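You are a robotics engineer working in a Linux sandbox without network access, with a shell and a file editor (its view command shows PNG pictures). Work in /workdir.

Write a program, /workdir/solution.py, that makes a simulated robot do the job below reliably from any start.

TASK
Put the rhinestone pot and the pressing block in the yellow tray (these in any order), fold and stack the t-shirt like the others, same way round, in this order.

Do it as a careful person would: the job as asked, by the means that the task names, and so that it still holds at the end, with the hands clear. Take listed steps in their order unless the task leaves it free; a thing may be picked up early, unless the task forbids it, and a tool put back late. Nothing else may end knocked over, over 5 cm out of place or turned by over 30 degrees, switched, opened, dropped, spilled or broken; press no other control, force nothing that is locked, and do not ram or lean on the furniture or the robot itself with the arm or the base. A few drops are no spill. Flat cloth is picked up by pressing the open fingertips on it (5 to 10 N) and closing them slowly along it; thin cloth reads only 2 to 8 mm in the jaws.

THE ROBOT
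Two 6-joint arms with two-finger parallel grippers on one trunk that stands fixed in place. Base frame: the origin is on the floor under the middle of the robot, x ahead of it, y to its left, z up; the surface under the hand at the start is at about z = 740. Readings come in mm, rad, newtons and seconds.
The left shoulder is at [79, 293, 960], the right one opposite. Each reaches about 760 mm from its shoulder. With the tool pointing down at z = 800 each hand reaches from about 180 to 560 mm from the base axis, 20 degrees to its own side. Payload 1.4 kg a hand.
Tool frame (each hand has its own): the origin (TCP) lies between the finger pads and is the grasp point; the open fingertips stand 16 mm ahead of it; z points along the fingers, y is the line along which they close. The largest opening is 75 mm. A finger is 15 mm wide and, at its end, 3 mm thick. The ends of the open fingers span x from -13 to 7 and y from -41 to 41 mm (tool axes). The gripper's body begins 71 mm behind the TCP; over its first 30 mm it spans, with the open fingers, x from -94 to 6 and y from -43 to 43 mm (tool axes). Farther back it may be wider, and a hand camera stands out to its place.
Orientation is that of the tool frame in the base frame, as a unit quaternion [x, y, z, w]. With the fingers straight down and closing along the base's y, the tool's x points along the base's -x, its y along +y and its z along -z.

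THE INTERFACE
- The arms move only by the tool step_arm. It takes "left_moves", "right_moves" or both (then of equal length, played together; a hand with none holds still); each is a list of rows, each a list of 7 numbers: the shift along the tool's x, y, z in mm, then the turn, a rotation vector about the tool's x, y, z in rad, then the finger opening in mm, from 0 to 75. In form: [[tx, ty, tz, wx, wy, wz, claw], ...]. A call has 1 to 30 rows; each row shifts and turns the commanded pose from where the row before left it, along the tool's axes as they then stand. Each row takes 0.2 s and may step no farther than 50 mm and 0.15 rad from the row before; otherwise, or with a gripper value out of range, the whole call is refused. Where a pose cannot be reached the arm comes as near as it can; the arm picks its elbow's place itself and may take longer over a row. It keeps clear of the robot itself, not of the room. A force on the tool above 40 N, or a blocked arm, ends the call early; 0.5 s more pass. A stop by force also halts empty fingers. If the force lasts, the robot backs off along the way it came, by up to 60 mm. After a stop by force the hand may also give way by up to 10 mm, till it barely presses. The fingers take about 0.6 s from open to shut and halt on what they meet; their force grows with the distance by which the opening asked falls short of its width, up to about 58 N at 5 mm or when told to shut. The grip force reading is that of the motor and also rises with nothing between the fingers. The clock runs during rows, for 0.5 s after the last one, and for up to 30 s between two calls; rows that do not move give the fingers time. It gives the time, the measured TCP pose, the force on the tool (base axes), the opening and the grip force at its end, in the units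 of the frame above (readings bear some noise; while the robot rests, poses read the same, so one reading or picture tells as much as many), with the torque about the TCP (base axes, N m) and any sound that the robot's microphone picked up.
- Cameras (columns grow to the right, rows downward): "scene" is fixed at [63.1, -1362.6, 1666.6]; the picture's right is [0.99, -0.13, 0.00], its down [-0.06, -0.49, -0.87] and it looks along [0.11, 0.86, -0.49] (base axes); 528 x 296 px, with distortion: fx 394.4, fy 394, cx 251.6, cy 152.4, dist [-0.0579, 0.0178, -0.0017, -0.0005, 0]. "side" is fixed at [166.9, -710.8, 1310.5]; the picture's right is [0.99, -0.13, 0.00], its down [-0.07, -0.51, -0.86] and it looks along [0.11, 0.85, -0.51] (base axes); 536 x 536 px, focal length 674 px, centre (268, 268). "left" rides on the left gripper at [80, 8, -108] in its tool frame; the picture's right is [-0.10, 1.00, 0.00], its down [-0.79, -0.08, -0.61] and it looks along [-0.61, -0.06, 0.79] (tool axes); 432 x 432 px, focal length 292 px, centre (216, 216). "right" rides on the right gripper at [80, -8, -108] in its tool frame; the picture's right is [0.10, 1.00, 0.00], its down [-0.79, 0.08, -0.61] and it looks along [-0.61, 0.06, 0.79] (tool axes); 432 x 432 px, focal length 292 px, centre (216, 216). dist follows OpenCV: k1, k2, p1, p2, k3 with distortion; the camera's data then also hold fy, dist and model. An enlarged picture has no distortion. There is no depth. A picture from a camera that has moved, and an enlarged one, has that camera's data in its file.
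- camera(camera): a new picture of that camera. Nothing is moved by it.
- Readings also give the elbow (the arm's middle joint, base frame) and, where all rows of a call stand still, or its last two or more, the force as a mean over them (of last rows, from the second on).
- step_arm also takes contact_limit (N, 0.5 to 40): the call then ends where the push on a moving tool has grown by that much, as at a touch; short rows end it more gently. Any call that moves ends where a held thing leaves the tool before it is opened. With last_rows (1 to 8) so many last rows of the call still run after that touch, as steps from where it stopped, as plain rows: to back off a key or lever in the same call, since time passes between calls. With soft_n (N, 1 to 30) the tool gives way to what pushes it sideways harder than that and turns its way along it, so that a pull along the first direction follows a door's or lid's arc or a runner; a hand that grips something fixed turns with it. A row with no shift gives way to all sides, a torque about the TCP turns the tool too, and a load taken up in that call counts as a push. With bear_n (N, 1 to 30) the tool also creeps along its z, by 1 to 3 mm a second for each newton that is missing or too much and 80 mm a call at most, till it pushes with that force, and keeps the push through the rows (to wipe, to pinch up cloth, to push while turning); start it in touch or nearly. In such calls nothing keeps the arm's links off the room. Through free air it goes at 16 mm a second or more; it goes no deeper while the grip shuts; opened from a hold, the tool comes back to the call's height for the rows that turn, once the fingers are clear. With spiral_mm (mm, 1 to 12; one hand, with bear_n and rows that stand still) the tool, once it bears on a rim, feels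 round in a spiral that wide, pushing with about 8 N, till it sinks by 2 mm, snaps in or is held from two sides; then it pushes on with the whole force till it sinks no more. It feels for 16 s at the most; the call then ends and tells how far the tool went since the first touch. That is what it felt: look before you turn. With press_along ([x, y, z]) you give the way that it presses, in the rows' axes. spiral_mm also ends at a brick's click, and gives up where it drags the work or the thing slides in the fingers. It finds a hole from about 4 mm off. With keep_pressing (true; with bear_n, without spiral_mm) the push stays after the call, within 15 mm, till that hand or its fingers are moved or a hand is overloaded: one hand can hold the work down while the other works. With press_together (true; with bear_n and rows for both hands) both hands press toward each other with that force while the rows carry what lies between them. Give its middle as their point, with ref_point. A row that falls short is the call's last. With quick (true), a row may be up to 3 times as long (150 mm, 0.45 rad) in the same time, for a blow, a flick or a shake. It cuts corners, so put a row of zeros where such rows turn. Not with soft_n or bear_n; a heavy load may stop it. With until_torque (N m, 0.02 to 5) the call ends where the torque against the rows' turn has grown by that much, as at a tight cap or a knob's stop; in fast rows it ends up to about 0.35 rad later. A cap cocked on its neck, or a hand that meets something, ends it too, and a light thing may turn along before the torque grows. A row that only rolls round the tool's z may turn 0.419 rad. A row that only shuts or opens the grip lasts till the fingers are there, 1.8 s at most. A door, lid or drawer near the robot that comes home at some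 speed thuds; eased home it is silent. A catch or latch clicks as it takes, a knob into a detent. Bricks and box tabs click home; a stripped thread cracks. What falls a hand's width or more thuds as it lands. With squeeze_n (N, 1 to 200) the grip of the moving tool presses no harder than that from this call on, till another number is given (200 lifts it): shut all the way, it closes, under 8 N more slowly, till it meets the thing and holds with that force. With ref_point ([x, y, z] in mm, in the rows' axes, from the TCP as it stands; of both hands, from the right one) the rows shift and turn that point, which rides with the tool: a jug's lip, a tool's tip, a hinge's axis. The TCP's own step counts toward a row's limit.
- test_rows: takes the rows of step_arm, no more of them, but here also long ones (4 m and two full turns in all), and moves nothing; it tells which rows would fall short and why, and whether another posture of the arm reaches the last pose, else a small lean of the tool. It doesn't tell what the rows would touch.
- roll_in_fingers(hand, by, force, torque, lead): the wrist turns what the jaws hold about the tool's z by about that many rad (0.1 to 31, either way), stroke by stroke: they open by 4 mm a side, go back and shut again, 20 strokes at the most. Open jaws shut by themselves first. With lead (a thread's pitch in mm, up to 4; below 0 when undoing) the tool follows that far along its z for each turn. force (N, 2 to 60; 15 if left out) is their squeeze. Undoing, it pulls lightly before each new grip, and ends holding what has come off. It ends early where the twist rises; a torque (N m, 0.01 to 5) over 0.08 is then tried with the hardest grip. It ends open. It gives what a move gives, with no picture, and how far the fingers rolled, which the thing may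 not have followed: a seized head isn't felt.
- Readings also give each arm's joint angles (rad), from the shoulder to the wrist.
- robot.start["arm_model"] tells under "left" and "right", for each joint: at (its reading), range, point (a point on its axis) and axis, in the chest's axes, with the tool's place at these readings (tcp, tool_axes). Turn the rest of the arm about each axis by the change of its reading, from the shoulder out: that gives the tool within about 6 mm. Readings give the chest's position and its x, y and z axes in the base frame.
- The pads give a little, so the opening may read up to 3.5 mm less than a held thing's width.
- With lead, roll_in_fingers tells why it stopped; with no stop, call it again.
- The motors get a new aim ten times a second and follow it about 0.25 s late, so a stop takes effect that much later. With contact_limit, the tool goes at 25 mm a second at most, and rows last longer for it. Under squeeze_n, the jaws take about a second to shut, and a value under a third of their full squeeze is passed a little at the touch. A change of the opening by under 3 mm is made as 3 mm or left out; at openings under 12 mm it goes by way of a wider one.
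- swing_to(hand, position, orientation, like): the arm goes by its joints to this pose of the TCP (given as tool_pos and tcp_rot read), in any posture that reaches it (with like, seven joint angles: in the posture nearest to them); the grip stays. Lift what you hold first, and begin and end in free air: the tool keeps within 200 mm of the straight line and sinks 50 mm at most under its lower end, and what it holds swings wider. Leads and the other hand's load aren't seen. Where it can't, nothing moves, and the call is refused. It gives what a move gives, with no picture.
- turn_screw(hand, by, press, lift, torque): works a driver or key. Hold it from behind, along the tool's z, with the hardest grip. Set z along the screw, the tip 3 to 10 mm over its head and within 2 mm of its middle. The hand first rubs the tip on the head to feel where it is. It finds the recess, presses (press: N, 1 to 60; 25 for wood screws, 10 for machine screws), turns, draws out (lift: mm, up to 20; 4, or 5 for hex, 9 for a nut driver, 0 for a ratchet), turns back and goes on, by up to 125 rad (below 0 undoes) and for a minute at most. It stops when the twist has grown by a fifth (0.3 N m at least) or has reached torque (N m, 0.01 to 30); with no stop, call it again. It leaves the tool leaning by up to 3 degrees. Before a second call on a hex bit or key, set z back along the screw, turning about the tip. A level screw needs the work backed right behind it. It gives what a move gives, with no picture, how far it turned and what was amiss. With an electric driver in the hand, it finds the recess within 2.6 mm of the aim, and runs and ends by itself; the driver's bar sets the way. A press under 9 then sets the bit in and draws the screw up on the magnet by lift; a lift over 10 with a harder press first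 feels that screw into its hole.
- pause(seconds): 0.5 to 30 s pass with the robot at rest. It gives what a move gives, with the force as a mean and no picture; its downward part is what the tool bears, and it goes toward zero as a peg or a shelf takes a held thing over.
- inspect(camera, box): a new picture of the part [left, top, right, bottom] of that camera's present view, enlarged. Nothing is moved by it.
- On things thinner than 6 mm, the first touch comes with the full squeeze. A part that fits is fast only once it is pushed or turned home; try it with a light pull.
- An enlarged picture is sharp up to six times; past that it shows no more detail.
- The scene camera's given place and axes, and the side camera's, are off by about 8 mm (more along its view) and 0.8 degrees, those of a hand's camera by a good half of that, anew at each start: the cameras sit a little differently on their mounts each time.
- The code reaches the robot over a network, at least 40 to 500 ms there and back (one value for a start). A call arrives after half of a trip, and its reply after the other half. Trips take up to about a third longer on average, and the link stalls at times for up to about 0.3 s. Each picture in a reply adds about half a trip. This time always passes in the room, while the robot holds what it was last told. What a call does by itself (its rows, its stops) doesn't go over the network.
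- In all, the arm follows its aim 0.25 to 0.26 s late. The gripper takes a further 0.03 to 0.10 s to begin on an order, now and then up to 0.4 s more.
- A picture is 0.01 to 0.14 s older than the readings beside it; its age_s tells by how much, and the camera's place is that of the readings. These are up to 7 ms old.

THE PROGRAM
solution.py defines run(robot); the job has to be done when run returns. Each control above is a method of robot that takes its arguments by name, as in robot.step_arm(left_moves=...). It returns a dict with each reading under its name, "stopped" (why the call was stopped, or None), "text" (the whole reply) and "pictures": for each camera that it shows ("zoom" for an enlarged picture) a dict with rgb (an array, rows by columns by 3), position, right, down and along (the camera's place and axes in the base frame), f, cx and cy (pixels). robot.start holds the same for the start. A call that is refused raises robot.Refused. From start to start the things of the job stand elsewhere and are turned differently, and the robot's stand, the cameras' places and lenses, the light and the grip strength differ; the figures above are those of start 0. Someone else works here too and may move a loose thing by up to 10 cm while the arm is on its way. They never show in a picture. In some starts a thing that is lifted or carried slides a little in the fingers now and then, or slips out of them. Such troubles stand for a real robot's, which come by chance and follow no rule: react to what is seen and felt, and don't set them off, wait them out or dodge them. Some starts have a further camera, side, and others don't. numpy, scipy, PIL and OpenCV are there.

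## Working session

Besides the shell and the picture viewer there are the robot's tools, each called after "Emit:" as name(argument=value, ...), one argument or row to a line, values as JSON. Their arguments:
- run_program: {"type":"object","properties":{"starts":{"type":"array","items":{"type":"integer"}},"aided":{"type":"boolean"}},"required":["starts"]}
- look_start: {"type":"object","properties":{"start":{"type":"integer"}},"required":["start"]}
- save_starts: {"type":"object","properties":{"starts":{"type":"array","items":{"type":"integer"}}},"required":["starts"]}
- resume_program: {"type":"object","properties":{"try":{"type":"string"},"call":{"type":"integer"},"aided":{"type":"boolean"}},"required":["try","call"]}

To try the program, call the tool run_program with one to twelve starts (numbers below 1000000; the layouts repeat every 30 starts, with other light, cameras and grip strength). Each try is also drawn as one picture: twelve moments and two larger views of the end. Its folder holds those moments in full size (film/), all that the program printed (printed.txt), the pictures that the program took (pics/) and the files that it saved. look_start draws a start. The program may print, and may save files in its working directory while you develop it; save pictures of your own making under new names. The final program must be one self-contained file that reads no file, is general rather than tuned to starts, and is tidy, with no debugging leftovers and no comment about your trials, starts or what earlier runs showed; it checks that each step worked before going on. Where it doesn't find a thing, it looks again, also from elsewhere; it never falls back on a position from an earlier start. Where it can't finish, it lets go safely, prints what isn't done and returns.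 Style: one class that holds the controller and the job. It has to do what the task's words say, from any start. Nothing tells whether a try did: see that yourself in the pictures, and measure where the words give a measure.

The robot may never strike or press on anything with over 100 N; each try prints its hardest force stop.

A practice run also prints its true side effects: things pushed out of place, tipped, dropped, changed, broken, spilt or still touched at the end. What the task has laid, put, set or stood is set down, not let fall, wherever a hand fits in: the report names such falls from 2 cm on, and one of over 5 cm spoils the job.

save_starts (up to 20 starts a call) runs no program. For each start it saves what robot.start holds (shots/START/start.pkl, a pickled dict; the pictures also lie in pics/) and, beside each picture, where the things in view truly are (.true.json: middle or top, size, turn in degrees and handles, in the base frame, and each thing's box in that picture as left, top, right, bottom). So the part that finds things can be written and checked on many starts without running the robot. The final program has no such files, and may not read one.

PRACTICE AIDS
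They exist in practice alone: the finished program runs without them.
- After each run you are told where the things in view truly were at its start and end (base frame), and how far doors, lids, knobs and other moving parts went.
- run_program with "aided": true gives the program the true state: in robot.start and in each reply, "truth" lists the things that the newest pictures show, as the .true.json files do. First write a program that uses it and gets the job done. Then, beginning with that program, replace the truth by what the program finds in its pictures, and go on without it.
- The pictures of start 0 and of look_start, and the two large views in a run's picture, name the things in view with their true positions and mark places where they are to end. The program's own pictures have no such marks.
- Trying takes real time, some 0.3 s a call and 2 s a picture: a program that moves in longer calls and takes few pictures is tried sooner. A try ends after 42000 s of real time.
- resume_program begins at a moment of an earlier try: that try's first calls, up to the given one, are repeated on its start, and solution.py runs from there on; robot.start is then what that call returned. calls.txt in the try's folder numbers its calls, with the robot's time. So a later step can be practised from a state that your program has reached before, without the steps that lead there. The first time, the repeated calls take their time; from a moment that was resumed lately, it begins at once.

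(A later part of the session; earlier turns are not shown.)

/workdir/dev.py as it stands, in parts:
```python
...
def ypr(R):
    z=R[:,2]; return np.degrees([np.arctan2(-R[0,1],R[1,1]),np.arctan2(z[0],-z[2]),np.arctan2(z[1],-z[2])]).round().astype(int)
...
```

```bash
cd /workdir && cat > g5.sh <<'E'
sed -n "/$2/,\$p" $1/log.txt | grep -E 'TEST|TRUE|NUDGE|grip cost|match (pot|block|fallen|toppled)|TROUBLE|nudge l|move_to_tray l.* g[1-9]' | grep -v 'yellow tray' | sed "s/, \[[0-9.]*, [0-9.]*, [0-9.]*\])\]//; s/\.0\b//g; s/match //; s/   */ /g; s/\[('//; s/rhinestone //; s/pressing //; s/^\[.*\] \(move_to_tray\|nudge\) l/\1/; s/ypr.*F/F/" | cut -c1-90 | tr '\n' ';' | cut -c1-$3; echo
E
for s in 209 186 152; do echo "== $s"; sh g5.sh runs/035_start$s 'TEST drop block' 2300; done; for s in 153 155 154 156; do echo "== $s"; grep -A9 NUDGE runs/035_start$s/log.txt | grep -E 'NUDGE|nudge' | cut -c1-120; sed -n '/NUDGE/,$p' runs/035_start$s/log.txt | grep TRUE | grep -v tray | head -2| cut -c1-100; done; python - <<'E'
import cv2,glob,numpy as np
rows=[]
for s in (209,186,152,153,155,154,156):
    d=f'/workdir/runs/035_start{s}'
    fs=sorted(glob.glob(d+'/s*_*.png'),key=lambda f:int(f.split('/')[-1][1:].split('_')[0])); fs=fs[-8:] if s in(209,186,152) else [f for f in fs if 'take' not in f and 'put' not in f][:8]
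    ims=[]
    for f in fs:
        im=cv2.resize(cv2.imread(f),(190,190)); cv2.putText(im,d[-3:]+' '+f.split('/')[-1][:-4],(3,14),0,0.45,(255,255,255),1); ims.append(im)
    ims+=[np.zeros((190,190,3),np.uint8)]*(8-len(ims)); rows.append(np.hstack(ims))
cv2.imwrite('/workdir/v.png',np.vstack(rows))
E
```

```text
== 209
 TEST drop block 24 [483. 150. 792.]; pot [642. 172.] 60 0.62; TRUE pot', [635, 171, 761], 64; block [264. 212.] 85 0.38; block [242. 274.] -5 0.59; TRUE block', [467, 170, 758], -67; grip cost, room [25.6, 234.7]; block [318. 174.] -50 0.26; pot [644. 172.] 60 0.62; TRUE pot', [635, 171, 761], 64; TROUBLE ["left hand out of reach, approached as far as the arm can: row 13 (row 13: the a; TROUBLE ["left hand out of reach, approached as far as the arm can: row 1 (row 1: the arm; block [216. 394.] -90 0.32; block [106. 394.] -90 0; block [482. 172.] -60 0.33; block [480. 170.] -50 0.43; block [252. 294.] -5 0.35; block [230. 400.] -10 0.23; block [574. 106.] -15 0.28; block [480. 170.] -85 0.39; block [484. 172.] -60 0.43; block [826. 86.] -10 0.28; block [716. 86.] -90 0; toppled [202. 394.] 85 0.31; toppled [100. 354.] -90 0; toppled [474. 174.] -65 0.85; TRUE block', [467, 170, 758], -67; grip cost, room [14.4, 0.3]; toppled [474. 176.] -70 0.83; NUDGE toppled [474. 176.] [-1. 0. 0.];nudge p[479 175 801] err[ 1 -1 0] F[-0.8 -0.1 0.4] w52.6 g0.1;nudge p[466 178 768] err[-12 2 -8] F[-0.7 -0.7 2.6] w25.7 g10.2;nudge p[439 178 768] err[-5 2 -8] F[1.7 0.1 1.3] w25.4 g9.7;nudge p[448 174 852] err[ 4 -2 -4] F[-0.1 1.1 -1.3] w25.4 g9.7; TRUE []; pot [644. 170.] 60 0.61; TRUE []; block [576. 2.] -20 0.27; block [602. -22.] -20 0.27; block [270. 304.] -90 0.47; block [218. 392.] 0 0.3; block [ 480. -158.] -30 0.28; block [804. 384.] 5 0.28; block [844. 80.] -10 0.28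; block [734. 80.] -90 0; toppled [456. 432.] 5 0.32; toppled [346. 432.] -90 0; toppled [618. 262.] 25 0.27; toppled [278. 306.] 85 0.55; toppled [244. 314.] 50 0.51; toppled [442. 182.] -85 0.34; toppled [530. 246.] 0 0.29; toppled [778. 376.] 0 0.27; toppled [806. 86.] 20 0.26; TRUE [];

== 186
 TEST drop block 22 [476. 232. 793.]; pot [612. 282.] 0 0.6; pot [614. 282.] 80 0.66; TRUE pot', [635, 270, 765], 88; block [446. 218.] -85 0.72; TRUE block', [447, 213, 758], -85; grip cost, room [3.8, 10.9]; pot [608. 272.] 0 0.27; pot [614. 280.] 70 0.59; pot [614. 280.] 80 0.67; TRUE pot', [635, 270, 765], 88; block [444. 218.] -85 0.69; TRUE block', [447, 213, 758], -85; grip cost, room [3.8, 10.9]; pot [606. 272.] 0 0.28; pot [614. 282.] 70 0.59; pot [614. 280.] 80 0.66; TRUE pot', [635, 270, 765], 88; block [438. 218.] -85 0.69; TRUE block', [447, 213, 758], -85; grip cost, room [1.8, 12.9]; pot [606. 272.] 0 0.28;

== 152
 TEST drop block -10 [504. 201. 793.]; pot [616. 224.] 60 0.49; pot [620. 220.] 60 0.59; TRUE pot', [624, 220, 760], -117; block [546. 194.] -10 0.6; block [536. 198.] -10 0.81; TRUE block', [541, 197, 768], 171; grip cost, room [16.8, -2.7]; block [538. 196.] -10 0.81; NUDGE block [538. 196.] [0.5 0.87 0. ];nudge p[535 194 791] err[-1 2 0] F[-0.4 0.5 1.1] w50.8 g0;nudge p[534 194 777] err[-2 2 11] F[-0.2 0.2 9.9] w35.3 g12.5;nudge p[548 218 766] err[-5 -4 0] F[-3.9 -0.2 3.3] w35.6 g14.5;nudge p[554 220 835] err[ 1 -2 -11] F[ 0.2 -0.1 0.1] w35.6 g13.9; pot [618. 224.] 60 0.48; pot [620. 222.] 60 0.58; TRUE pot', [624, 220, 760], -117; block [552. 222.] -10 0.84; TRUE block', [560, 224, 757], 173;

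== 153
   NUDGE pot [334. 300.] [-1.  0.  0.]
[94s c75.8] nudge l p[339 297 798] err[ 1 -3 -0] ypr[ 0 10 -1] F[0.1 0.4 0.5] w7.1 g0.0
[96s c78.0] nudge l p[329 297 774] err[-9 -3  1] ypr[ 0  8 -1] F[-0.2 -0.2  7.8] w7.1 g0.2
[100s c81.1] nudge l p[307 297 774] err[ 3 -3  1] ypr[ 0 11 -1] F[0.1 0.6 7.1] w7.1 g0.1
[104s c84.0] nudge l p[308 297 852] err[ 4 -3 -1] ypr[ 0 11 -1] F[-0.7  0.4 -0.5] w7.1 g0.0
   TRUE [('rhinestone pot', [315.0, 290.0, 761.0], -94.0, [42.0, 42.0, 33.0])]
== 155
   NUDGE pot [338. 242.] [-0.5   0.87  0.  ]
[97s c78.2] nudge l p[339 238 798] err[-1 -0 -0] ypr[ 0 10  0] F[ 0.5 -0.9  0.9] w7.3 g0.0
[99s c80.4] nudge l p[332 240 768] err[-8  2 -5] ypr[0 9 1] F[ 0.7 -1.3  0.7] w7.3 g0.0
[102s c83.5] nudge l p[314 268 766] err[-9  0 -7] ypr[0 8 0] F[ 0.1  0.3 -0.4] w7.3 g0.1
[105s c86.2] nudge l p[325 269 851] err[ 2  1 -2] ypr[ 0 10  0] F[ 0.5 -0.8  0 ] w7.3 g0.1
   TRUE [('rhinestone pot', [382.0, 317.0, 757.0], 12.0, [42.0, 42.0, 33.0])]
   TRUE [('pressing block', [370.0, 146.0, 753.0], -131.0, [75.0, 36.0, 26.0])]
== 154
   NUDGE block [308. 236.] [-0.87 -0.5   0.  ]
[145s c103.2] nudge l p[308 238 788] err[-3  0 -3] ypr[-25   8  -4] F[-1.1 -0.6  0.2] w44.9 g0.0
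[148s c105.2] nudge l p[304 240 768] err[-7  2  2] ypr[-25   7  -4] F[-1.2  0.5  8.9] w15.6 g1.4
[152s c108.1] nudge l p[297 224 769] err[14  3  3] ypr[-26   7  -3] F[0.2 1.9 5.3] w9.2 g0.0
[155s c110.1] nudge l p[287 219 845] err[ 4 -2 -1] ypr[-26   5  -5] F[ 0.4  0  -0.5] w9.2 g0.0
   TRUE [('rhinestone pot', [534.0, 318.0, 761.0], 151.0, [42.0, 42.0, 33.0])]
   TRUE [('pressing block', [298.0, 219.0, 753.0], -24.0, [75.0, 36.0, 26.0])]
== 156
   NUDGE pot [500. 422.] [0. 1. 0.]
[96s c67.6] nudge l p[496 415 799] err[-4 -3  1] ypr[ 0 20  0] F[-0.4  0.8  1.2] w7.9 g0.1
[98s c69.5] nudge l p[490 414 776] err[-10  -4   3] ypr[ 0 18 -1] F[-1.2  0.2  9.8] w7.8 g0.0
[102s c72.0] nudge l p[499 444 777] err[-1 -8  4] ypr[ 0 20 -1] F[-1.2 -2.4  5.2] w7.7 g0.1
[105s c74.1] nudge l p[501 447 849] err[ 1 -5 -4] ypr[ 0 20 -1] F[-0.6 -0.1 -0.9] w7.9 g0.0
   NUDGE block [420. 198.] [-1.  0.  0.]
[259s c181.5] nudge l p[419 198 791] err[-5 -0  0] ypr[-85   1 -10] F[ 0.4 -0.4  0.7] w50.8 g0.1
[261s c183.5] nudge l p[418 198 769] err[-6  0  3] ypr[-85   0 -10] F[-0.7 -0.2  5.7] w21.0 g1.4
[265s c186.1] nudge l p[403 197 770] err[13 -1  4] ypr[-85   4 -11] F[2.6 0.1 6 ] w9.0 g0.0
[268s c188.1] nudge l p[392 199 846] err[ 2  1 -0] ypr[-85   1 -10] F[-0.7  0.2 -0.2] w9.2 g0.2
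   NUDGE block [468. 228.] [-1.  0.  0.]
[345s c247.5] nudge l p[469 229 794] err[-3  1  3] ypr[-85   1 -10] F[-1.2  0.8  1 ] w50.8 g0.2
[348s c250.0] nudge l p[467 229 769] err[-5  1  3] ypr[-85   0 -10] F[-1   0.8  5.2] w15.2 g1.1
[352s c252.5] nudge l p[449 228 769] err[11  0  3] ypr[-85   3 -10] F[ 3.2 -0.3  5.5] w8.6 g0.1
[354s c254.6] nudge l p[438 228 843] err[ 0  0 -3] ypr[-85   1 -10] F[-0.7 -0.7 -0.9] w8.6 g0.0
   TRUE [('rhinestone pot', [518.0, 446.0, 757.0], -152.0, [42.0, 42.0, 33.0])]
   TRUE [('pressing block', [425.0, 195.0, 753.0], -82.0, [75.0, 36.0, 26.0])]
```

View /workdir/v.png

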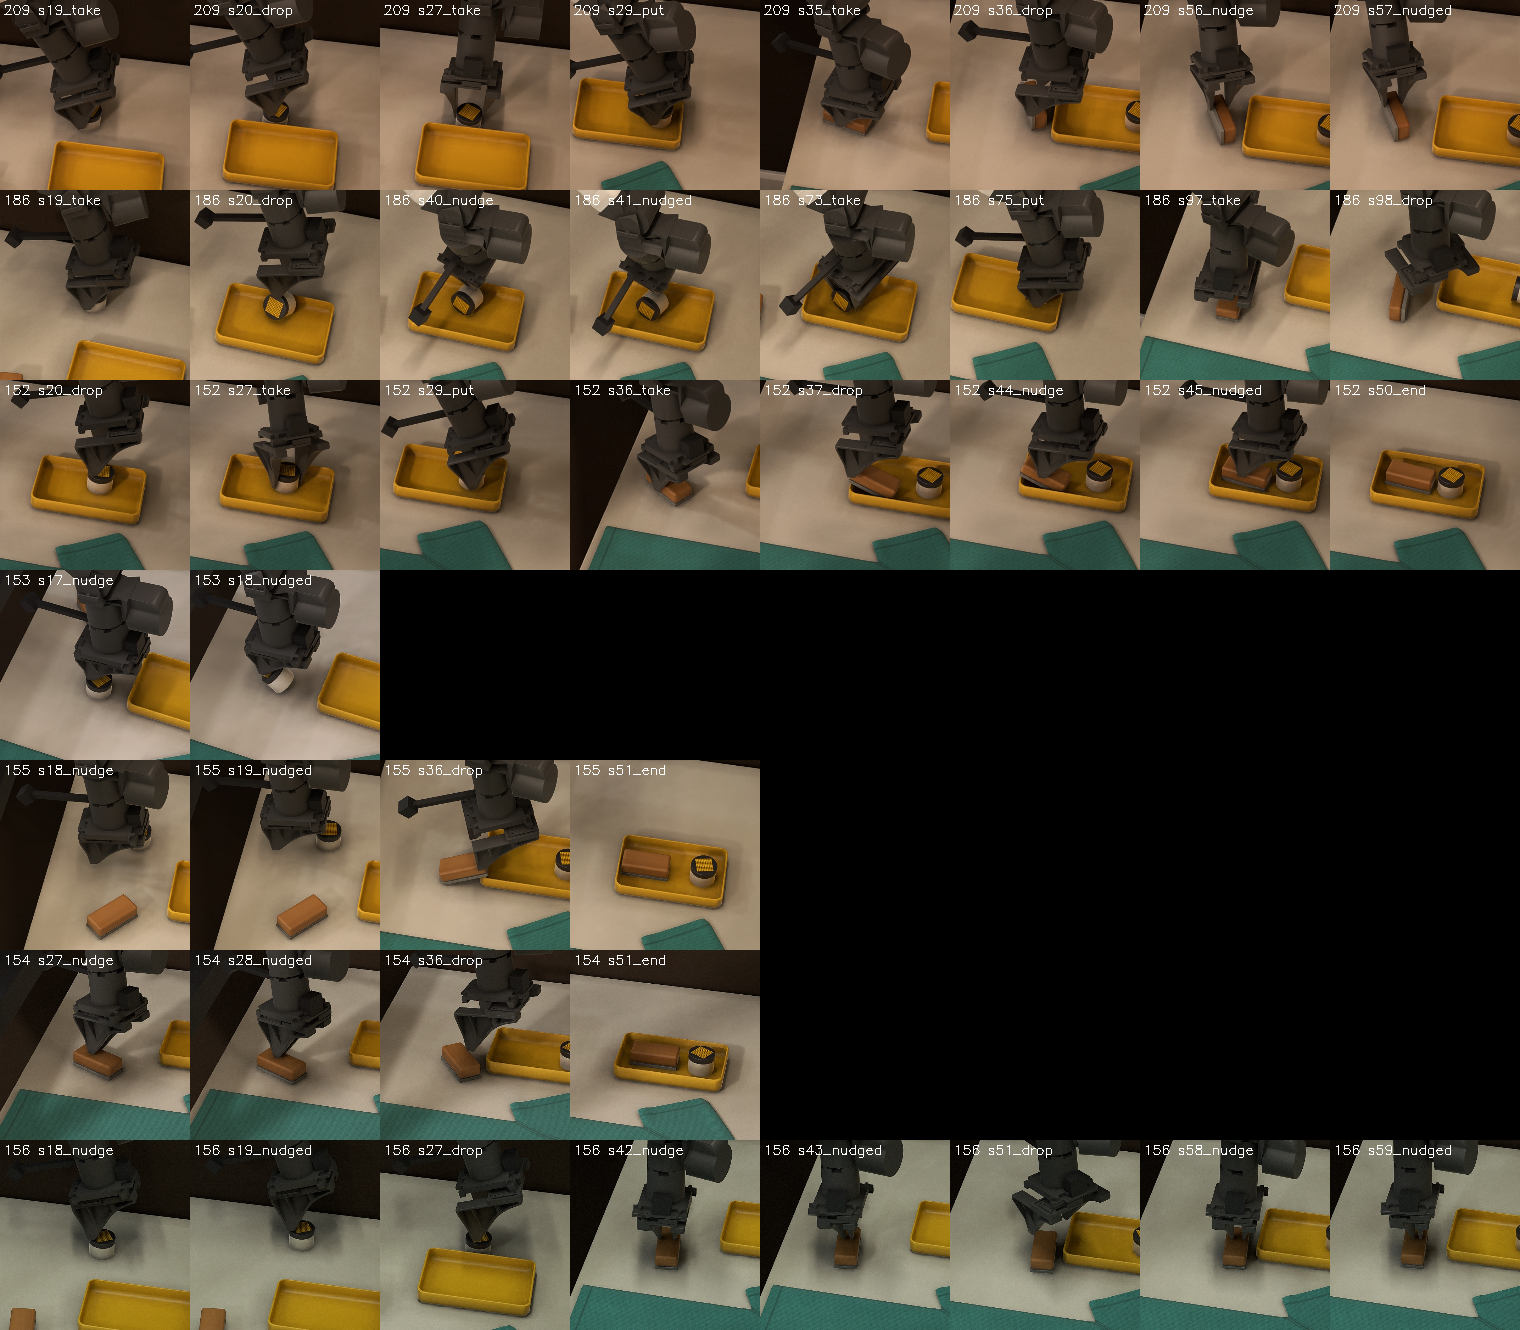

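```bash
cd /workdir && wc -l job.py && sed -n 1,330p job.py
```

```text
1141 job.py
"""Puts the rhinestone pot and the pressing block in the tray, then folds the t-shirt and stacks it.

Both sides of the shirt are folded in and the hem is laid over the collar. The packet is spun round on
the table, hung from its fold and laid on the pile, which brings the collar to the top. That takes both
hands, so the pile is slid to where both reach and slid back afterwards.

Lengths are in mm. A pose on the table is (x, y, angle); a shirt's angle points toward its collar.
"""
from contextlib import suppress

import cv2
import numpy as np
from numpy import radians as rad
from scipy.optimize import least_squares
from scipy.spatial import cKDTree
from scipy.spatial.transform import Rotation

HANDS = ("left", "right")
SIDE = {"left": 1, "right": -1}
OTHER = {"left": "right", "right": "left"}
JOINTS = [0, 1, 3, 4, 5, 6]
UP = np.array([0.0, 0.0, 1.0])
TABLE = 740.0
PILE_TOP = TABLE + 42
TIP = np.array([-3.0, 0.0, 16.0])
ELBOW = 0.55
LAG = np.array([0.004, 0.014, 0.014, 0.010, 0.012, 0.011])
STIFFNESS = np.array([80.0, 80.0, 80.0, 10.0, 10.0, 10.0])
FINGERTIPS = np.array([[4.5, -39.3, 16.0], [4.5, 39.3, 16.0]])
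# Spheres that cover an arm: link (upper arm, forearm, wrist, tool), centre and radius; the last two are the fingers.
HULL = np.array([(0, 200, 0, 0, 45), (0, 275, 0, 0, 65), (1, 58, -45, 0, 65), (1, 145, -25, 0, 38), (1, 200, -11, 0, 40),
                 (1, 245, 0, 0, 51), (2, 31, 3, 0, 45), (2, 95, -22, 0, 38), (3, -45, 0, -154, 35), (3, -45, 0, -110, 33),
                 (3, -80, -42, -64, 18), (3, -80, 42, -64, 18), (3, -8, -50, -66, 18), (3, -8, 50, -66, 18),
                 (3, 20, 0, -118, 14), (3, 55, 0, -118, 14), (3, 90, 0, -118, 20), (3, -30, 0, -35, 24), (3, -3, 0, 0, 20)])


def mirrored(half):
    return np.vstack([half, np.array(half)[::-1] * [1, -1]]).astype(float)


def oblong(length, width):
    return mirrored([(-length / 2, width / 2), (length / 2, width / 2)])


SHIRT = mirrored([(0, 167), (262, 167), (247, 206), (337, 262), (347, 257), (382, 198), (409, 142), (440, 66),
                  (452, 54), (441, 35), (436, 15)])
FOLDED = mirrored([(-112, 84), (-40, 91), (95, 92), (103, 66), (113, 54), (103, 35), (98, 15)])
LID = 21 * np.c_[np.cos(rad(np.arange(0, 360, 15))), np.sin(rad(np.arange(0, 360, 15)))]
# What is looked for: its colour, its outline and holes from above, between which heights, the angles to try,
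# and how well it has to fit. "fallen" is the pot on its side in the tray, "toppled" the block on its side.
LOOKS = dict(shirt=("teal", [SHIRT], (3, 3), np.arange(-30, 31, 5), 0.3),
             pile=("teal", [FOLDED], (10, 32), np.arange(-45, 46, 5), 0.42),
             stack=("teal", [FOLDED], (10, 56), np.arange(-30, 31, 5), 0.42),
             tray=("yellow", [oblong(170, 110)], (4, 24), np.arange(-90, 90, 3), 0.5),
             pot=("dark", [LID, oblong(28, 28)], (31, 33), np.arange(0, 90, 10), 0.5),
             fallen=("pale", [oblong(23, 34)], (30, 38), np.arange(-90, 90, 10), 0.64),
             block=("brown", [oblong(75, 36)], (9, 26), np.arange(-90, 90, 5), 0.55),
             toppled=("brown", [oblong(75, 19)], (32, 36), np.arange(-90, 90, 5), 0.65))
# What goes in the tray: half length and half width, and its place along the tray.
LOOSE = dict(pot=(np.array([21.0, 21.0]), 46), fallen=(np.array([8.0, 20.0]), 52),
             block=(np.array([37.5, 18.0]), -28), toppled=(np.array([37.5, 14.0]), -28))
TRAY = np.array([85.0, 55.0])
# The table stands in a corner: how far the walls are behind and to the left of the flat shirt's hem.
CORNER = np.array([575.0, 605.0])
# How far from the shirt's middle its left (1) and right (-1) side are folded, at the hem and at the shoulder.
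CREASE = {1: np.array([85.0, 87.0]), -1: np.array([90.0, 90.0])}
# The packet's way onto the pile: along and across it, height over it, the two hands' lean and their pitch.
LAYING = [(130, 10, 260, (50, 15), 0), (125, 10, 179, (50, 15), 0), (60, 10, 172, (50, 15), 5),
          (-5, 5, 120, (50, 15), 15), (-65, 0, 55, (40, 22), 30), (-86, 0, 20, (36, 26), 30)]


def rot(vector):
    return cv2.Rodrigues(np.asarray(vector, float))[0]


def rotvec(matrix):
    return Rotation.from_matrix(matrix).as_rotvec()


def norm(vector):
    return float(np.linalg.norm(vector))


def heading(angle):
    return np.array([np.cos(angle), np.sin(angle), 0.0])


def bearing(vector):
    return float(np.arctan2(vector[1], vector[0]))


def wrap(angle, period=2 * np.pi):
    return (angle + period / 2) % period - period / 2


def tool(yaw=0.0, tilt=0.0, roll=0.0):
    """Fingers down and rolled, then leant by tilt so that they point toward the bearing yaw."""
    return rot(yaw * UP) @ rot([0, -tilt, 0]) @ rot(roll * UP) @ np.diag([-1.0, 1.0, -1.0])


def blend(a, b, share):
    return a @ rot(rotvec(a.T @ b) * share)


def placed(points, pose):
    """Plane points given in the frame pose = (x, y, angle), in the base frame."""
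    return np.asarray(points, float) @ rot(pose[2] * UP)[:2, :2].T + pose[:2]


def local(points, pose):
    return (np.asarray(points, float)[..., :2] - pose[:2]) @ rot(pose[2] * UP)[:2, :2]


def block_gap(block, points):
    """Distances of points from a block (pose, half sizes, top), and the ways in which they grow."""
    pose, half, top = block
    flat = local(points, pose)
    beyond = np.c_[np.abs(flat) - half, points[:, 2] - top]
    away = np.where(beyond.max(1, keepdims=True) > 0, np.maximum(beyond, 0), beyond == beyond.max(1, keepdims=True))
    away /= np.linalg.norm(away, axis=1)[:, None]
    return (away * beyond).sum(1), (away * np.c_[np.sign(flat), np.ones(len(flat))]) @ rot(pose[2] * UP).T


def outline_points(polygon):
    """Points a millimetre apart along a clockwise polygon, with their outward normals."""
    points, normals = [], []
    for a, b in zip(polygon, np.roll(polygon, -1, 0)):
        n = int(norm(b - a)) + 1
        points.append(a + (b - a) * ((np.arange(n) + 0.5) / n)[:, None])
        normals.append(np.tile([a[1] - b[1], b[0] - a[0]], (n, 1)) / norm(b - a))
    return np.vstack(points), np.vstack(normals)


def align(edge, polygon, pose, limit=np.inf):
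    """The pose at which the polygon, as far to the left as limit, best fits edge points with their normals."""
    points, normals = outline_points(polygon)
    points, normals = points[points[:, 1] < limit], normals[points[:, 1] < limit]
    tree = cKDTree(np.c_[points, 30 * normals])
    for gate in (45, 35, 25, 18, 14, 12):
        distance, index = tree.query(np.c_[local(edge, pose), 30 * local(edge[:, 2:], pose * [0, 0, 1])])
        seen, index = edge[distance < gate], index[distance < gate]
        if len(seen) < 60:
            raise RuntimeError("the cloth does not lie where it should")
        pose = least_squares(lambda x: ((local(seen, x) - points[index]) * normals[index]).sum(1), pose,
                             loss="cauchy", f_scale=gate / 6, x_scale=[1, 1, 0.005]).x
    return pose


def border(edge, pose, axis, sign, near, span, gate=45):
    """Where the side that faces one way of an axis of pose lies at both ends of a span (at near, if unseen)."""
    points, normals = local(edge, pose), local(edge[:, 2:], pose * [0, 0, 1])
    share = (points[:, 1 - axis] - span[0]) / (span[1] - span[0])
    use = (sign * normals[:, axis] > 0.7) & (share > 0) & (share < 1) & (np.abs(points[:, axis] - near) < gate)
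    if use.sum() < 20:
        return np.full(2, float(near))
    share, value = share[use], points[use, axis]
    return least_squares(lambda x: np.r_[x[0] * (1 - share) + x[1] * share - value, 0.3 * (x[1] - x[0])],
                         [np.median(value)] * 2, loss="soft_l1", f_scale=3).x


def fit_folded(edge, pose, length):
    """For folded cloth whose lower edge has its middle about at pose: that pose, the cloth's length,
    and where its left and right sides lie at both ends."""
    edge = edge[(np.abs(local(edge, pose) - [length / 2, 0]) < [length / 2 + 60, 135]).all(1)]
    if len(edge) < 200:
        raise RuntimeError("the t-shirt does not lie where it should")
    turn = np.angle(np.sum(((edge[:, 2] + 1j * edge[:, 3]) * np.exp(-1j * pose[2])) ** 4)) / 4
    pose = np.r_[placed([length / 2, 0], pose) - length / 2 * heading(pose[2] + turn)[:2], pose[2] + turn]
    for gate in (60, 35, 35):
        sides = np.array([border(edge, pose, 1, side, 90 * side, (10, length - 20), gate) for side in (1, -1)])
        lower = border(edge, pose, 0, -1, 0, (-70, 70), gate)
        turn = (np.diff(sides.mean(0)) * length - np.diff(lower) * 140)[0] / (length ** 2 + 140 ** 2)
        pose = np.r_[placed([lower.mean(), sides.mean() - turn * length / 2], pose), pose[2] + turn]
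    return pose, float(np.percentile(local(edge, pose)[:, 0], 96)), sides


def project(view, points):
    q = (points - view["position"]) @ view["axes"]
    depth = np.where(q[..., 2:] > 1, q[..., 2:], np.nan)
    return view["centre"] + view["f"] * q[..., :2] / depth


def ground(view, pixels, z):
    rays = np.c_[(pixels - view["centre"]) / view["f"], np.ones(len(pixels))] @ view["axes"].T
    return view["position"] + rays * ((z - view["position"][2]) / np.minimum(rays[:, 2], -1e-3))[:, None]


def tealness(rgb):
    return (rgb[..., 1] - rgb[..., 0]) / (rgb[..., 1] + rgb[..., 0] + 12)


class Job:
    def __init__(self, robot):
        self.robot = robot
        self.now = robot.start
        self.model, self.error, self.aim, self.joints, self.drag, self.width = ({} for _ in range(6))
        self.hidden, self.seen, self.shirt, self.corner = {}, {}, None, np.array([900.0, 700.0])
        self.blocks = dict(stand=(np.zeros(3), (158, 450), 880), table=(np.zeros(3), (2000, 2000), TABLE))
        for hand in HANDS:
            self.load_model(hand, robot.start["arm_model"][hand])
            self.blocks[hand] = np.r_[self.model[hand]["points"][0, :2], 0], (58, 50), 970
            self.error[hand] = np.zeros(12)
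            self.width[hand] = min(75.0, self.now[hand + "_width"])
            self.resync(hand)

    # ---- kinematics

    def load_model(self, hand, model):
        chest = np.array(self.now["chest position"])
        axes = np.array(model["axis"])[JOINTS]
        limits = np.array(model["range"])[JOINTS] + [0.05, -0.05]
        limits[2, 0] = ELBOW
        self.model[hand] = dict(
            at=np.array(model["at"])[JOINTS], limits=limits, points=np.array(model["point"])[JOINTS] + chest,
            axes=axes / np.linalg.norm(axes, axis=1)[:, None], tcp=np.array(model["tcp"]) + chest,
            tool=Rotation.from_matrix(np.array(model["tool_axes"]).T).as_matrix())

    def forward(self, hand, q):
        """TCP, tool axes, joint places and joint axes at the angles q."""
        m = self.model[hand]
        turn, shift, points, axes = np.eye(3), np.zeros(3), [], []
        for point, axis, angle in zip(m["points"], m["axes"], q - m["at"]):
            points.append(turn @ point + shift)
            axes.append(turn @ axis)
            turn = turn @ rot(axis * angle)
            shift = points[-1] - turn @ point
        return turn @ m["tcp"] + shift, turn @ m["tool"], np.array(points), np.array(axes)

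    def fingertips(self, hand, q):
        """Where the middle between the fingertips truly is at the readings q, and the tool's axes."""
        p, axes = self.forward(hand, q + self.error[hand][:6])[:2]
        return p + axes @ TIP, axes

    def read_joints(self, hand):
        return np.array(self.now[hand + "_joint angles"])[JOINTS]

    def pose(self, hand):
        return self.fingertips(hand, self.read_joints(hand))

    def goal(self, hand):
        return self.fingertips(hand, self.joints[hand])

    def arrange(self, wishes, seeds=None, firm=1.0, turning=25.0, level=0.0):
        """Joints that put the fingertips at the wished places, clear of everything, with the tool
        turned as nearly as wished; and by how many mm that fails."""
        q = {**self.joints, **(seeds or {})}
        link, radius = HULL[:, 0].astype(int), HULL[:, 4]
        moved = np.arange(6) <= np.array([1, 2, 3, 5])[link][:, None]
        low, high = np.vstack([self.model[hand]["limits"] for hand in HANDS]).T
        free = np.repeat([hand in wishes for hand in HANDS], 6)
        x = np.clip(np.r_[q["left"], q["right"]], low, high)
        for _ in range(80):
            rows, wants, centres, rates, fault = [], [], [], [], 0.0
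            for n, hand in enumerate(HANDS):
                p, axes, points, spins = self.forward(hand, x[6 * n:6 * n + 6] + self.error[hand][:6])
                own = np.eye(12)[6 * n:6 * n + 6]
                along = points[2:5] - points[1:4]
                along /= np.linalg.norm(along, axis=1)[:, None]
                frames = np.r_[np.stack([along, np.cross(spins[1:4], along), spins[1:4]], -1), [axes]]
                centre = np.einsum("kij,kj->ki", frames[link], HULL[:, 1:4]) + np.r_[points[1:4], [p]][link]
                rate = np.einsum("kji,jm->kim", np.cross(spins, centre[:, None] - points) * moved[..., None], own)
                centres.append(centre)
                rates.append(rate)
                if hand not in wishes:
                    continue
                tip = p + axes @ TIP
                miss = wishes[hand][0] - tip
                rows += [firm * np.cross(spins, tip - points).T @ own, turning * spins.T @ own,
                         level * np.cross(spins, axes[:, 1]).T[2:] @ own]
                wants += [firm * miss, turning * rotvec(wishes[hand][1] @ axes.T), [-level * axes[2, 1]]]
                fault = max(fault, firm * norm(miss))
                for name, block in self.blocks.items():
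                    gap, away = block_gap(block, centre)
                    lack = np.where(np.arange(len(gap)) < len(gap) - 2 * (name == "table" or name in HANDS), radius + 12 - gap, 0)
                    rows.append(np.einsum("ki,kim->km", away, rate)[lack > 0])
                    wants.append(lack[lack > 0])
                    fault = max(fault, lack.max())
            apart = centres[0][:, None] - centres[1]
            distance = np.linalg.norm(apart, axis=-1)
            lack = radius[:, None] + radius + 22 - distance
            i, j = np.nonzero(lack > 0)
            rows.append(np.einsum("ki,kim->km", apart[i, j] / distance[i, j, None], rates[0][i] - rates[1][j]))
            wants.append(lack[i, j])
            jac, want = np.vstack(rows), np.concatenate(wants)
            fault = max(fault, lack.max())
            slope = jac.T @ want
            jac = jac * (free & ~((x <= low) & (slope < 0)) & ~((x >= high) & (slope > 0)))
            step = np.linalg.solve(jac.T @ jac + (400 + 250 * firm * fault) * np.eye(12), jac.T @ want)
            x, before = np.clip(x + step * 0.12 / max(0.12, np.abs(step).max()), low, high), x
            if norm(x - before) < 4e-4:
                break
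        return {hand: x[6 * n:6 * n + 6] for n, hand in enumerate(HANDS) if hand in wishes}, fault

    def home(self, hands):
        return {hand: self.model[hand]["at"] for hand in hands}

    # ---- moving

    def resync(self, hand):
        self.joints[hand] = self.read_joints(hand)
        self.aim[hand] = self.forward(hand, self.joints[hand])[:2]
        self.drag[hand] = np.zeros(6)

    def anchor(self, hand):
        """After a move that was cut short, make the commanded pose a known one again."""
        self.resync(hand)
        like = list(self.now[hand + "_joint angles"])
        like[3] = max(like[3], ELBOW)
        with suppress(self.robot.Refused):
            self.now = self.robot.swing_to(hand=hand, position=list(self.now[hand + "_tool_pos"]),
                                           orientation=list(self.now[hand + "_tcp_rot"]), like=like)
        self.joints[hand] = self.read_joints(hand)

    def send(self, tracks, **options):
        """Play (joints, opening, push) samples, with joint friction and give fed forward; False if stopped."""
        poses = {}
        for hand, track in tracks.items():
            poses[hand] = [(*self.aim[hand], self.width[hand])]
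            for q, width, push in track:
                self.drag[hand] = np.clip(self.drag[hand] + (q - self.joints[hand]) / 0.006, -1, 1)
                self.joints[hand] = q
                p, axes, points, spins = self.forward(hand, q)
                torque = np.cross(spins, p + axes @ TIP - points) @ (-push * UP) / 1000
                aim = q + LAG * self.drag[hand] + torque / STIFFNESS
                limits = self.model[hand]["limits"] + [-0.04, 0.04]
                poses[hand].append((*self.forward(hand, np.clip(aim, *limits.T))[:2], width))
            self.aim[hand], self.width[hand] = poses[hand][-1][:2], poses[hand][-1][2]
        rows = {hand: [] for hand in tracks}
        count = len(next(iter(tracks.values())))
        for i in range(count):
```

```bash
cd /workdir && sed -n 330,620p job.py
```

```text
        for i in range(count):
            legs = {hand: (path[i], path[i + 1]) for hand, path in poses.items()}
            parts = 1 + int(max(max(norm(b[0] - a[0]) / 49, norm(rotvec(a[1].T @ b[1])) / 0.147)
                                for a, b in legs.values()))
            for hand, (a, b) in legs.items():
                turn = rotvec(a[1].T @ b[1]) / parts
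                for k in range(parts):
                    shift = (a[1] @ rot(turn * k)).T @ (b[0] - a[0]) / parts
                    rows[hand].append([float(x) for x in (*shift, *turn, np.clip(b[2], 0, 75))])
        for first in range(0, len(next(iter(rows.values()))), 30):
            self.now = self.robot.step_arm(**{hand + "_moves": rows[hand][first:first + 30] for hand in rows}, **options)
            stopped = self.now["stopped"]
            if stopped or "short by" in self.now["text"]:
                self.note("TROUBLE", self.now["text"])  # dev
                for hand in rows:
                    self.anchor(hand)
                if stopped or count == 1:
                    return not stopped
                reached = np.argmin([sum(norm(track[i][0] - self.joints[hand]) for hand, track in tracks.items())
                                     for i in range(count)])
                return self.send({hand: track[min(reached + 2, count - 1):] for hand, track in tracks.items()}, **options)
        return True

    def follow(self, paths, level=0.0, **options):
        """Run along (fingertip place, axes, opening, push) samples, one per row."""
        tracks, q = {hand: [] for hand in paths}, None
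        for samples in zip(*paths.values()):
            wishes = dict(zip(paths, samples))
            q = self.arrange(wishes, q, level=level)[0]
            for hand, wish in wishes.items():
                tracks[hand].append((q[hand], *wish[2:]))
        return self.send(tracks, **options)

    def line(self, targets, step=30.0, rows=1, rest=0, push=(0.0, 0.0), **options):
        """Straight lines to (fingertip place, axes, opening); None keeps a part as it is."""
        ends = {}
        for hand, target in targets.items():
            start = (*self.goal(hand), self.width[hand])
            end = [a if b is None else b for a, b in zip(start, target)]
            ends[hand] = start, end
            rows = max(rows, int(norm(end[0] - start[0]) / step) + 1, int(norm(rotvec(start[1].T @ end[1])) / 0.11) + 1)
        shares = np.r_[np.arange(1, rows + 1) / rows, np.ones(rest)]
        return self.follow({
            hand: [(a[0] + (b[0] - a[0]) * t, blend(a[1], b[1], t), a[2] + (b[2] - a[2]) * t,
                    push[0] + (push[1] - push[0]) * t) for t in shares] for hand, (a, b) in ends.items()}, **options)

    def shift(self, hands, by, back=0.0, **options):
        """Move the hands by a vector, and back along their fingers."""
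        return self.line({hand: (self.goal(hand)[0] + by - back * self.goal(hand)[1][:, 2], None, None)
                          for hand in hands}, **options)

    def jaws(self, hands, opening, **options):
        return self.line({hand: (None, None, opening) for hand in hands}, **options)

    def travel(self, targets, rest=2):
        """Move through free air by the joints, giving way where the arms would come too close."""
        wishes = {hand: (np.array(p, float), axes) for hand, (p, axes, _) in targets.items()}
        ends = self.arrange(wishes, self.home(wishes))[0]
        for _ in range(3):
            rows = 1 + int(max(max(np.abs(q - self.joints[hand]).max() / 0.12,
                                   norm(wishes[hand][0] - self.goal(hand)[0]) / 42) for hand, q in ends.items()))
            tracks, q = {hand: [] for hand in ends}, None
            for t in np.r_[np.arange(1, rows + 1) / rows, np.ones(rest)]:
                between = {hand: self.joints[hand] + (end - self.joints[hand]) * t for hand, end in ends.items()}
                q = self.arrange({hand: self.fingertips(hand, between[hand]) for hand in ends}, q or between, 0.15)[0]
                for hand, (_, _, opening) in targets.items():
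                    tracks[hand].append((q[hand] if t < 1 else ends[hand], opening, 0.0))
            if self.send(tracks):
                return
            self.shift(ends, 40 * UP)
        raise RuntimeError("an arm's way is blocked")

    def park(self, *hands):
        for hand in hands:
            place = np.array([260.0, 400.0 * SIDE[hand] - 50, 945.0])
            if self.goal(hand)[0][2] < 880:
                self.shift([hand], (900 - self.goal(hand)[0][2]) * UP)
            if norm(self.goal(hand)[0] - place) > 20:
                self.travel({hand: (place, tool(), 75.0)}, rest=0)

    # ---- seeing

    def look(self, hand):
        return self.view(hand, self.robot.camera(camera=hand)["pictures"][hand])

    def peek(self, hand, target, yaw=None, height=1130.0):
        """The views (one, or none if out of reach) that have the table point target ahead of the fingers."""
        self.park(OTHER[hand])
        if yaw is None:
            yaw = bearing(target[:2] - self.model[hand]["points"][0, :2]) / 2
        for z in np.arange(height, 940, -20.0):
            for tilt in rad([0, 8, 16, 24]):
                axes = tool(yaw, tilt)
                sight = axes @ [-0.36, 0, 0.93]
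                p = np.r_[target[:2], TABLE] + sight * (z - TABLE) / sight[2] - axes @ ([80, 0, -108] - TIP)
                if p[0] > 215 and self.arrange({hand: (p, axes)}, self.home([hand]), turning=200)[1] < 1:
                    self.travel({hand: (p, axes, 75.0)})
                    return [self.look(hand)]
        return []

    def view(self, hand, picture):
        """A hand camera's picture with the camera's place in the tool frame, as it is read."""
        p = np.array(self.now[hand + "_tool_pos"])
        axes = Rotation.from_quat(self.now[hand + "_tcp_rot"]).as_matrix()
        view = dict(hand=hand, q=self.read_joints(hand), f=picture["f"],
                    rgb=cv2.GaussianBlur(picture["rgb"].astype(np.float32), (0, 0), 0.8),
                    centre=np.array([picture["cx"], picture["cy"]]) - 0.5,
                    mount=axes.T @ (picture["position"] - p),
                    mount_axes=axes.T @ np.array([picture[k] for k in ("right", "down", "along")]).T)
        return self.locate(view, self.error[hand])

    def mounted(self, view, error):
        return dict(view, position=view["mount"] + view["mount_axes"] @ error[6:9],
                    axes=view["mount_axes"] @ rot(error[9:]))

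    def locate(self, view, error):
        p, axes = self.forward(view["hand"], view["q"] + error[:6])[:2]
        view = self.mounted(view, error)
        return dict(view, position=p + axes @ view["position"], axes=axes @ view["axes"])

    def find_fingers(self, views):
        """The pixels that the open gripper hides in every view, and its two fingertips."""
        score = np.max([np.maximum(v["rgb"].max(-1) / (0.62 * np.percentile(v["rgb"][..., 1], 90)),
                                   tealness(v["rgb"]) / 0.1) for v in views], 0)
        mask = cv2.morphologyEx((score < 1).astype(np.uint8), cv2.MORPH_OPEN, np.ones((2, 2)))
        mask[:150] = 0
        labels = cv2.connectedComponents(mask)[1]
        tips = []
        for left, right in ((90, 216), (216, 340)):
            count = np.bincount(labels[260:300, left:right].ravel())
            count[0] = 0
            ys, xs = np.nonzero(labels[:300, left:right] == count.argmax())
            tips.append((xs[ys < ys.min() + 4].mean() + left, ys.min()))
        return cv2.dilate(mask, np.ones((7, 7))) > 0, np.array(tips)

    def cloth_edges(self, view):
        """Pixels where cloth ends against the table, and pixels just outside them."""
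        rgb = view["rgb"]
        mask = cv2.morphologyEx((tealness(rgb) > 0.09).astype(np.uint8), cv2.MORPH_OPEN, np.ones((3, 3)))
        found = [np.zeros((0, 4))]
        for contour in cv2.findContours(mask, cv2.RETR_EXTERNAL, cv2.CHAIN_APPROX_NONE)[0]:
            if len(contour) > 60:
                c = contour[:, 0].astype(float)
                along = np.roll(c, -3, 0) - np.roll(c, 3, 0)
                out = along[:, ::-1] * [-1, 1] / (np.linalg.norm(along, axis=1)[:, None] + 1e-9)
                probe = np.round(c + 5 * out).astype(int)
                inside = (probe >= 0).all(1) & (probe < mask.shape[::-1]).all(1)
                c, out, (x, y) = c[inside], out[inside], probe[inside].T
                free = ~self.hidden[view["hand"]][y, x] & (rgb[y, x, 0] > 0.5 * np.median(rgb[..., 1][mask > 0]))
                found.append(np.c_[c + 0.6 * out, c + 2 * out][free])
        return np.split(np.vstack(found), 2, axis=1)

    def paint(self, view, colour):
        """+1 for the pixels of that colour, -1 for the others, 0 for those that can't tell."""
        rgb, seen = view["rgb"], ~self.hidden[view["hand"]]
        teal = tealness(rgb) > 0.1
        bare = rgb[seen & ~teal]
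        r, g, b = np.moveaxis(rgb / np.median(bare[bare[:, 1] >= np.percentile(bare[:, 1], 30)], 0), -1, 0)
        warm, ruddy = r - b > 0.25 * r + 0.02, r - g > 0.38 * (r - b)
        if colour == "dark":
            shade = r / (cv2.morphologyEx(r, cv2.MORPH_CLOSE, np.ones((25, 25))) + 0.01)
            vote = np.where(teal, -1, np.clip((0.68 - shade) / 0.15, -1, 1))
        elif colour == "pale":
            vote = np.where(warm | teal | (r < 0.45), -1, 1)
        elif colour == "yellow":
            vote = np.where(warm, 1.0 - ruddy, np.where((r < 0.4) & ~teal, 0, -1))
        else:
            vote = np.where(teal if colour == "teal" else warm & ruddy, 1, -1)
        return (vote * seen).astype(np.float32)

    def match(self, views, name, near=None, radius=0.0):
        """The pose at which the thing's outline best fits the views, and how well (1 at best)."""
        colour, polygons, heights, angles, _ = LOOKS[name]
        cell = 5.0 if colour == "teal" else 2.0
        xs, ys = np.arange(100, self.corner[0], cell), np.arange(-850, self.corner[1], cell)
        angles = rad(angles) + (near[2] if name == "stack" else 0)
        grid = np.stack([*np.meshgrid(xs, ys, indexing="ij"), np.full((len(xs), len(ys)), TABLE)], -1)
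        total, count = np.zeros((2, len(xs), len(ys)), np.float32)
        for view in views:
            paint = self.paint(view, colour)
            vote = np.min([cv2.remap(paint, np.nan_to_num(project(view, grid + z * UP), nan=-9).astype(np.float32),
                                     None, cv2.INTER_LINEAR) for z in heights], 0)
            total, count = total + vote, count + np.abs(vote)
        seen = total / np.maximum(count, 1)
        middle = (polygons[0].min(0) + polygons[0].max(0)) / 2
        half = int(np.linalg.norm(polygons[0] - middle, axis=1).max() / cell) + 8
        best = (-np.inf, None)
        for angle in angles:
            shape = np.zeros((2 * half + 1,) * 2, np.uint8)
            corners = [placed(polygon - middle, np.array([0, 0, angle])) / cell + half for polygon in polygons]
            cv2.fillPoly(shape, [np.round(c[:, ::-1] * 16).astype(np.int32) for c in corners], 1, shift=4)
            around = cv2.dilate(shape, np.ones((9, 9))) - shape
            kernel = (shape / shape.sum() - around / around.sum()) / 2
            score = cv2.filter2D(seen, -1, kernel.astype(np.float32), borderType=cv2.BORDER_CONSTANT)
            if near is not None:
                score[np.linalg.norm(grid[..., :2] - near[:2], axis=-1) > radius] = -1
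            at = np.unravel_index(score.argmax(), score.shape)
            if score[at] > best[0]:
                best = score[at], np.r_[placed(-middle, np.r_[grid[at][:2], angle]), angle]
        self.note("match", name, best[1][:2].round(), np.degrees(best[1][2]).round(), round(float(best[0]), 2))  # dev
        return best[1], float(best[0])

    def rim(self, views, low, high):
        """Points and outward normals of the cloth's outline; its edges reach from height low to high."""
        found = [np.zeros((0, 4))]
        for view in views:
            edge, outside = self.cloth_edges(view)
            out = (ground(view, outside, low) - ground(view, edge, low))[:, :2]
            near, far = ground(view, edge, low)[:, :2], ground(view, edge, high)[:, :2]
            averted = ((near - view["position"][:2]) * out).sum(1, keepdims=True) > 0
            found.append(np.c_[np.where(averted, far, near), out / np.linalg.norm(out, axis=1)[:, None]])
        return np.vstack(found)

    def calibrate(self, views, tips, shirt):
        """Fit joint offsets, camera mounts and the shirt's pose to its outline in all views."""
        points, normals = outline_points(SHIRT)
        tree = cKDTree(np.c_[points, 30 * normals])
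        edges = [[e[::max(1, len(e) // 90)] for e in self.cloth_edges(v)] for v in views]
        spread = np.r_[rad([0.7, 0.8, 1.2, 2.5, 2.0, 3.0]), 3, 3, 8, rad([0.5, 0.5, 0.5])]
        spread = np.r_[spread, spread, 60, 60, 0.15]

        def unpack(x):
            x = x * spread
            errors = dict(left=x[:12], right=x[12:24])
            return errors, shirt + x[24:], [self.locate(v, errors[v["hand"]]) for v in views]

        def pair(x, gate):
            _, pose, located = unpack(x)
            pairs = []
            for view, (edge, outside) in zip(located, edges):
                a, b = (local(ground(view, e, TABLE + 3), pose) for e in (edge, outside))
                distance, index = tree.query(np.c_[a, 30 * (b - a) / np.linalg.norm(b - a, axis=1)[:, None]])
                pairs.append((edge[distance < gate], index[distance < gate]))
            return pairs

        def misfit(x, pairs):
            errors, pose, located = unpack(x)
            gaps = []
            for view, (edge, index) in zip(located, pairs):
                seen = ground(view, edge, TABLE + 3)
                gap = ((local(seen, pose) - points[index]) * normals[index]).sum(1)
                gaps.append(gap * view["f"] / np.linalg.norm(seen - view["position"], axis=1))
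            return np.concatenate(gaps), errors

        def residual(x, pairs, scale):
            gaps, errors = misfit(x, pairs)
            parts = [x, np.sign(gaps) * np.sqrt(np.log1p((gaps / scale) ** 2)) * 0.6]
            for hand in tips:
                view = self.mounted(next(v for v in views if v["hand"] == hand), errors[hand])
                parts.append((project(view, FINGERTIPS) - tips[hand]).ravel() / 1.2)
            return np.concatenate(parts)

        x = np.zeros(27)
        for gate, scale in ((70, 15), (50, 10), (35, 6), (25, 3), (18, 2), (15, 1.5)):
            pairs = pair(x, gate)
            x = least_squares(residual, x, args=(pairs, scale), max_nfev=5).x
        self.error, pose, _ = unpack(x)
        return pose, float(np.median(np.abs(misfit(x, pairs)[0])))

    def survey(self):
        """Find the flat shirt, and learn from it where the hands and their cameras truly are."""
        views = [self.view(hand, self.robot.start["pictures"][hand]) for hand in HANDS]
        for x, y in ((300, -50), (360, -130), (360, 30)):
            self.travel({"left": ([x, y + 250, 985], tool(rad(-25)), 75), "right": ([x, y - 250, 985], tool(rad(15)), 75)})
            views += [self.look(hand) for hand in HANDS]
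            for hand in HANDS:
                self.hidden[hand] = self.find_fingers([v for v in views if v["hand"] == hand])[0]
            shirt, score = self.match(views, "shirt")
            if score < LOOKS["shirt"][4]:
                continue
            tips = {}
            for hand, side in SIDE.items():
                for u, v, yaw, z in ((250, 170, 15, 1130), (150, 120, -75, 1050), (330, 60, -35, 1100), (290, 190, -20, 980)):
                    views += self.peek(hand, placed([u, side * v], shirt), rad(yaw * side), z)
                self.hidden[hand], tips[hand] = self.find_fingers([v for v in views if v["hand"] == hand])
            self.shirt, misfit = self.calibrate(views, tips, shirt)
            self.note("shirt", self.shirt.round(3), "misfit", round(misfit, 2))  # dev
            if misfit < 2:
                x, y = self.shirt[:2] + CORNER
                self.blocks["back wall"] = np.array([x + 500, y, 0]), (500, 3000), 3000
                self.blocks["side wall"] = np.array([x, y + 500, 0]), (3000, 500), 3000
                self.corner = np.array([x, y])
                return
        raise RuntimeError("the t-shirt was not found")

    def seek(self, name, hand, spots, radius, height):
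        """Look at one spot after the other till the thing is found, then at the thing itself from a height."""
        good = LOOKS[name][4]
        for spot in spots:
            views = self.peek(hand, spot)
            pose, score = self.match(views, name, spot, radius)
```

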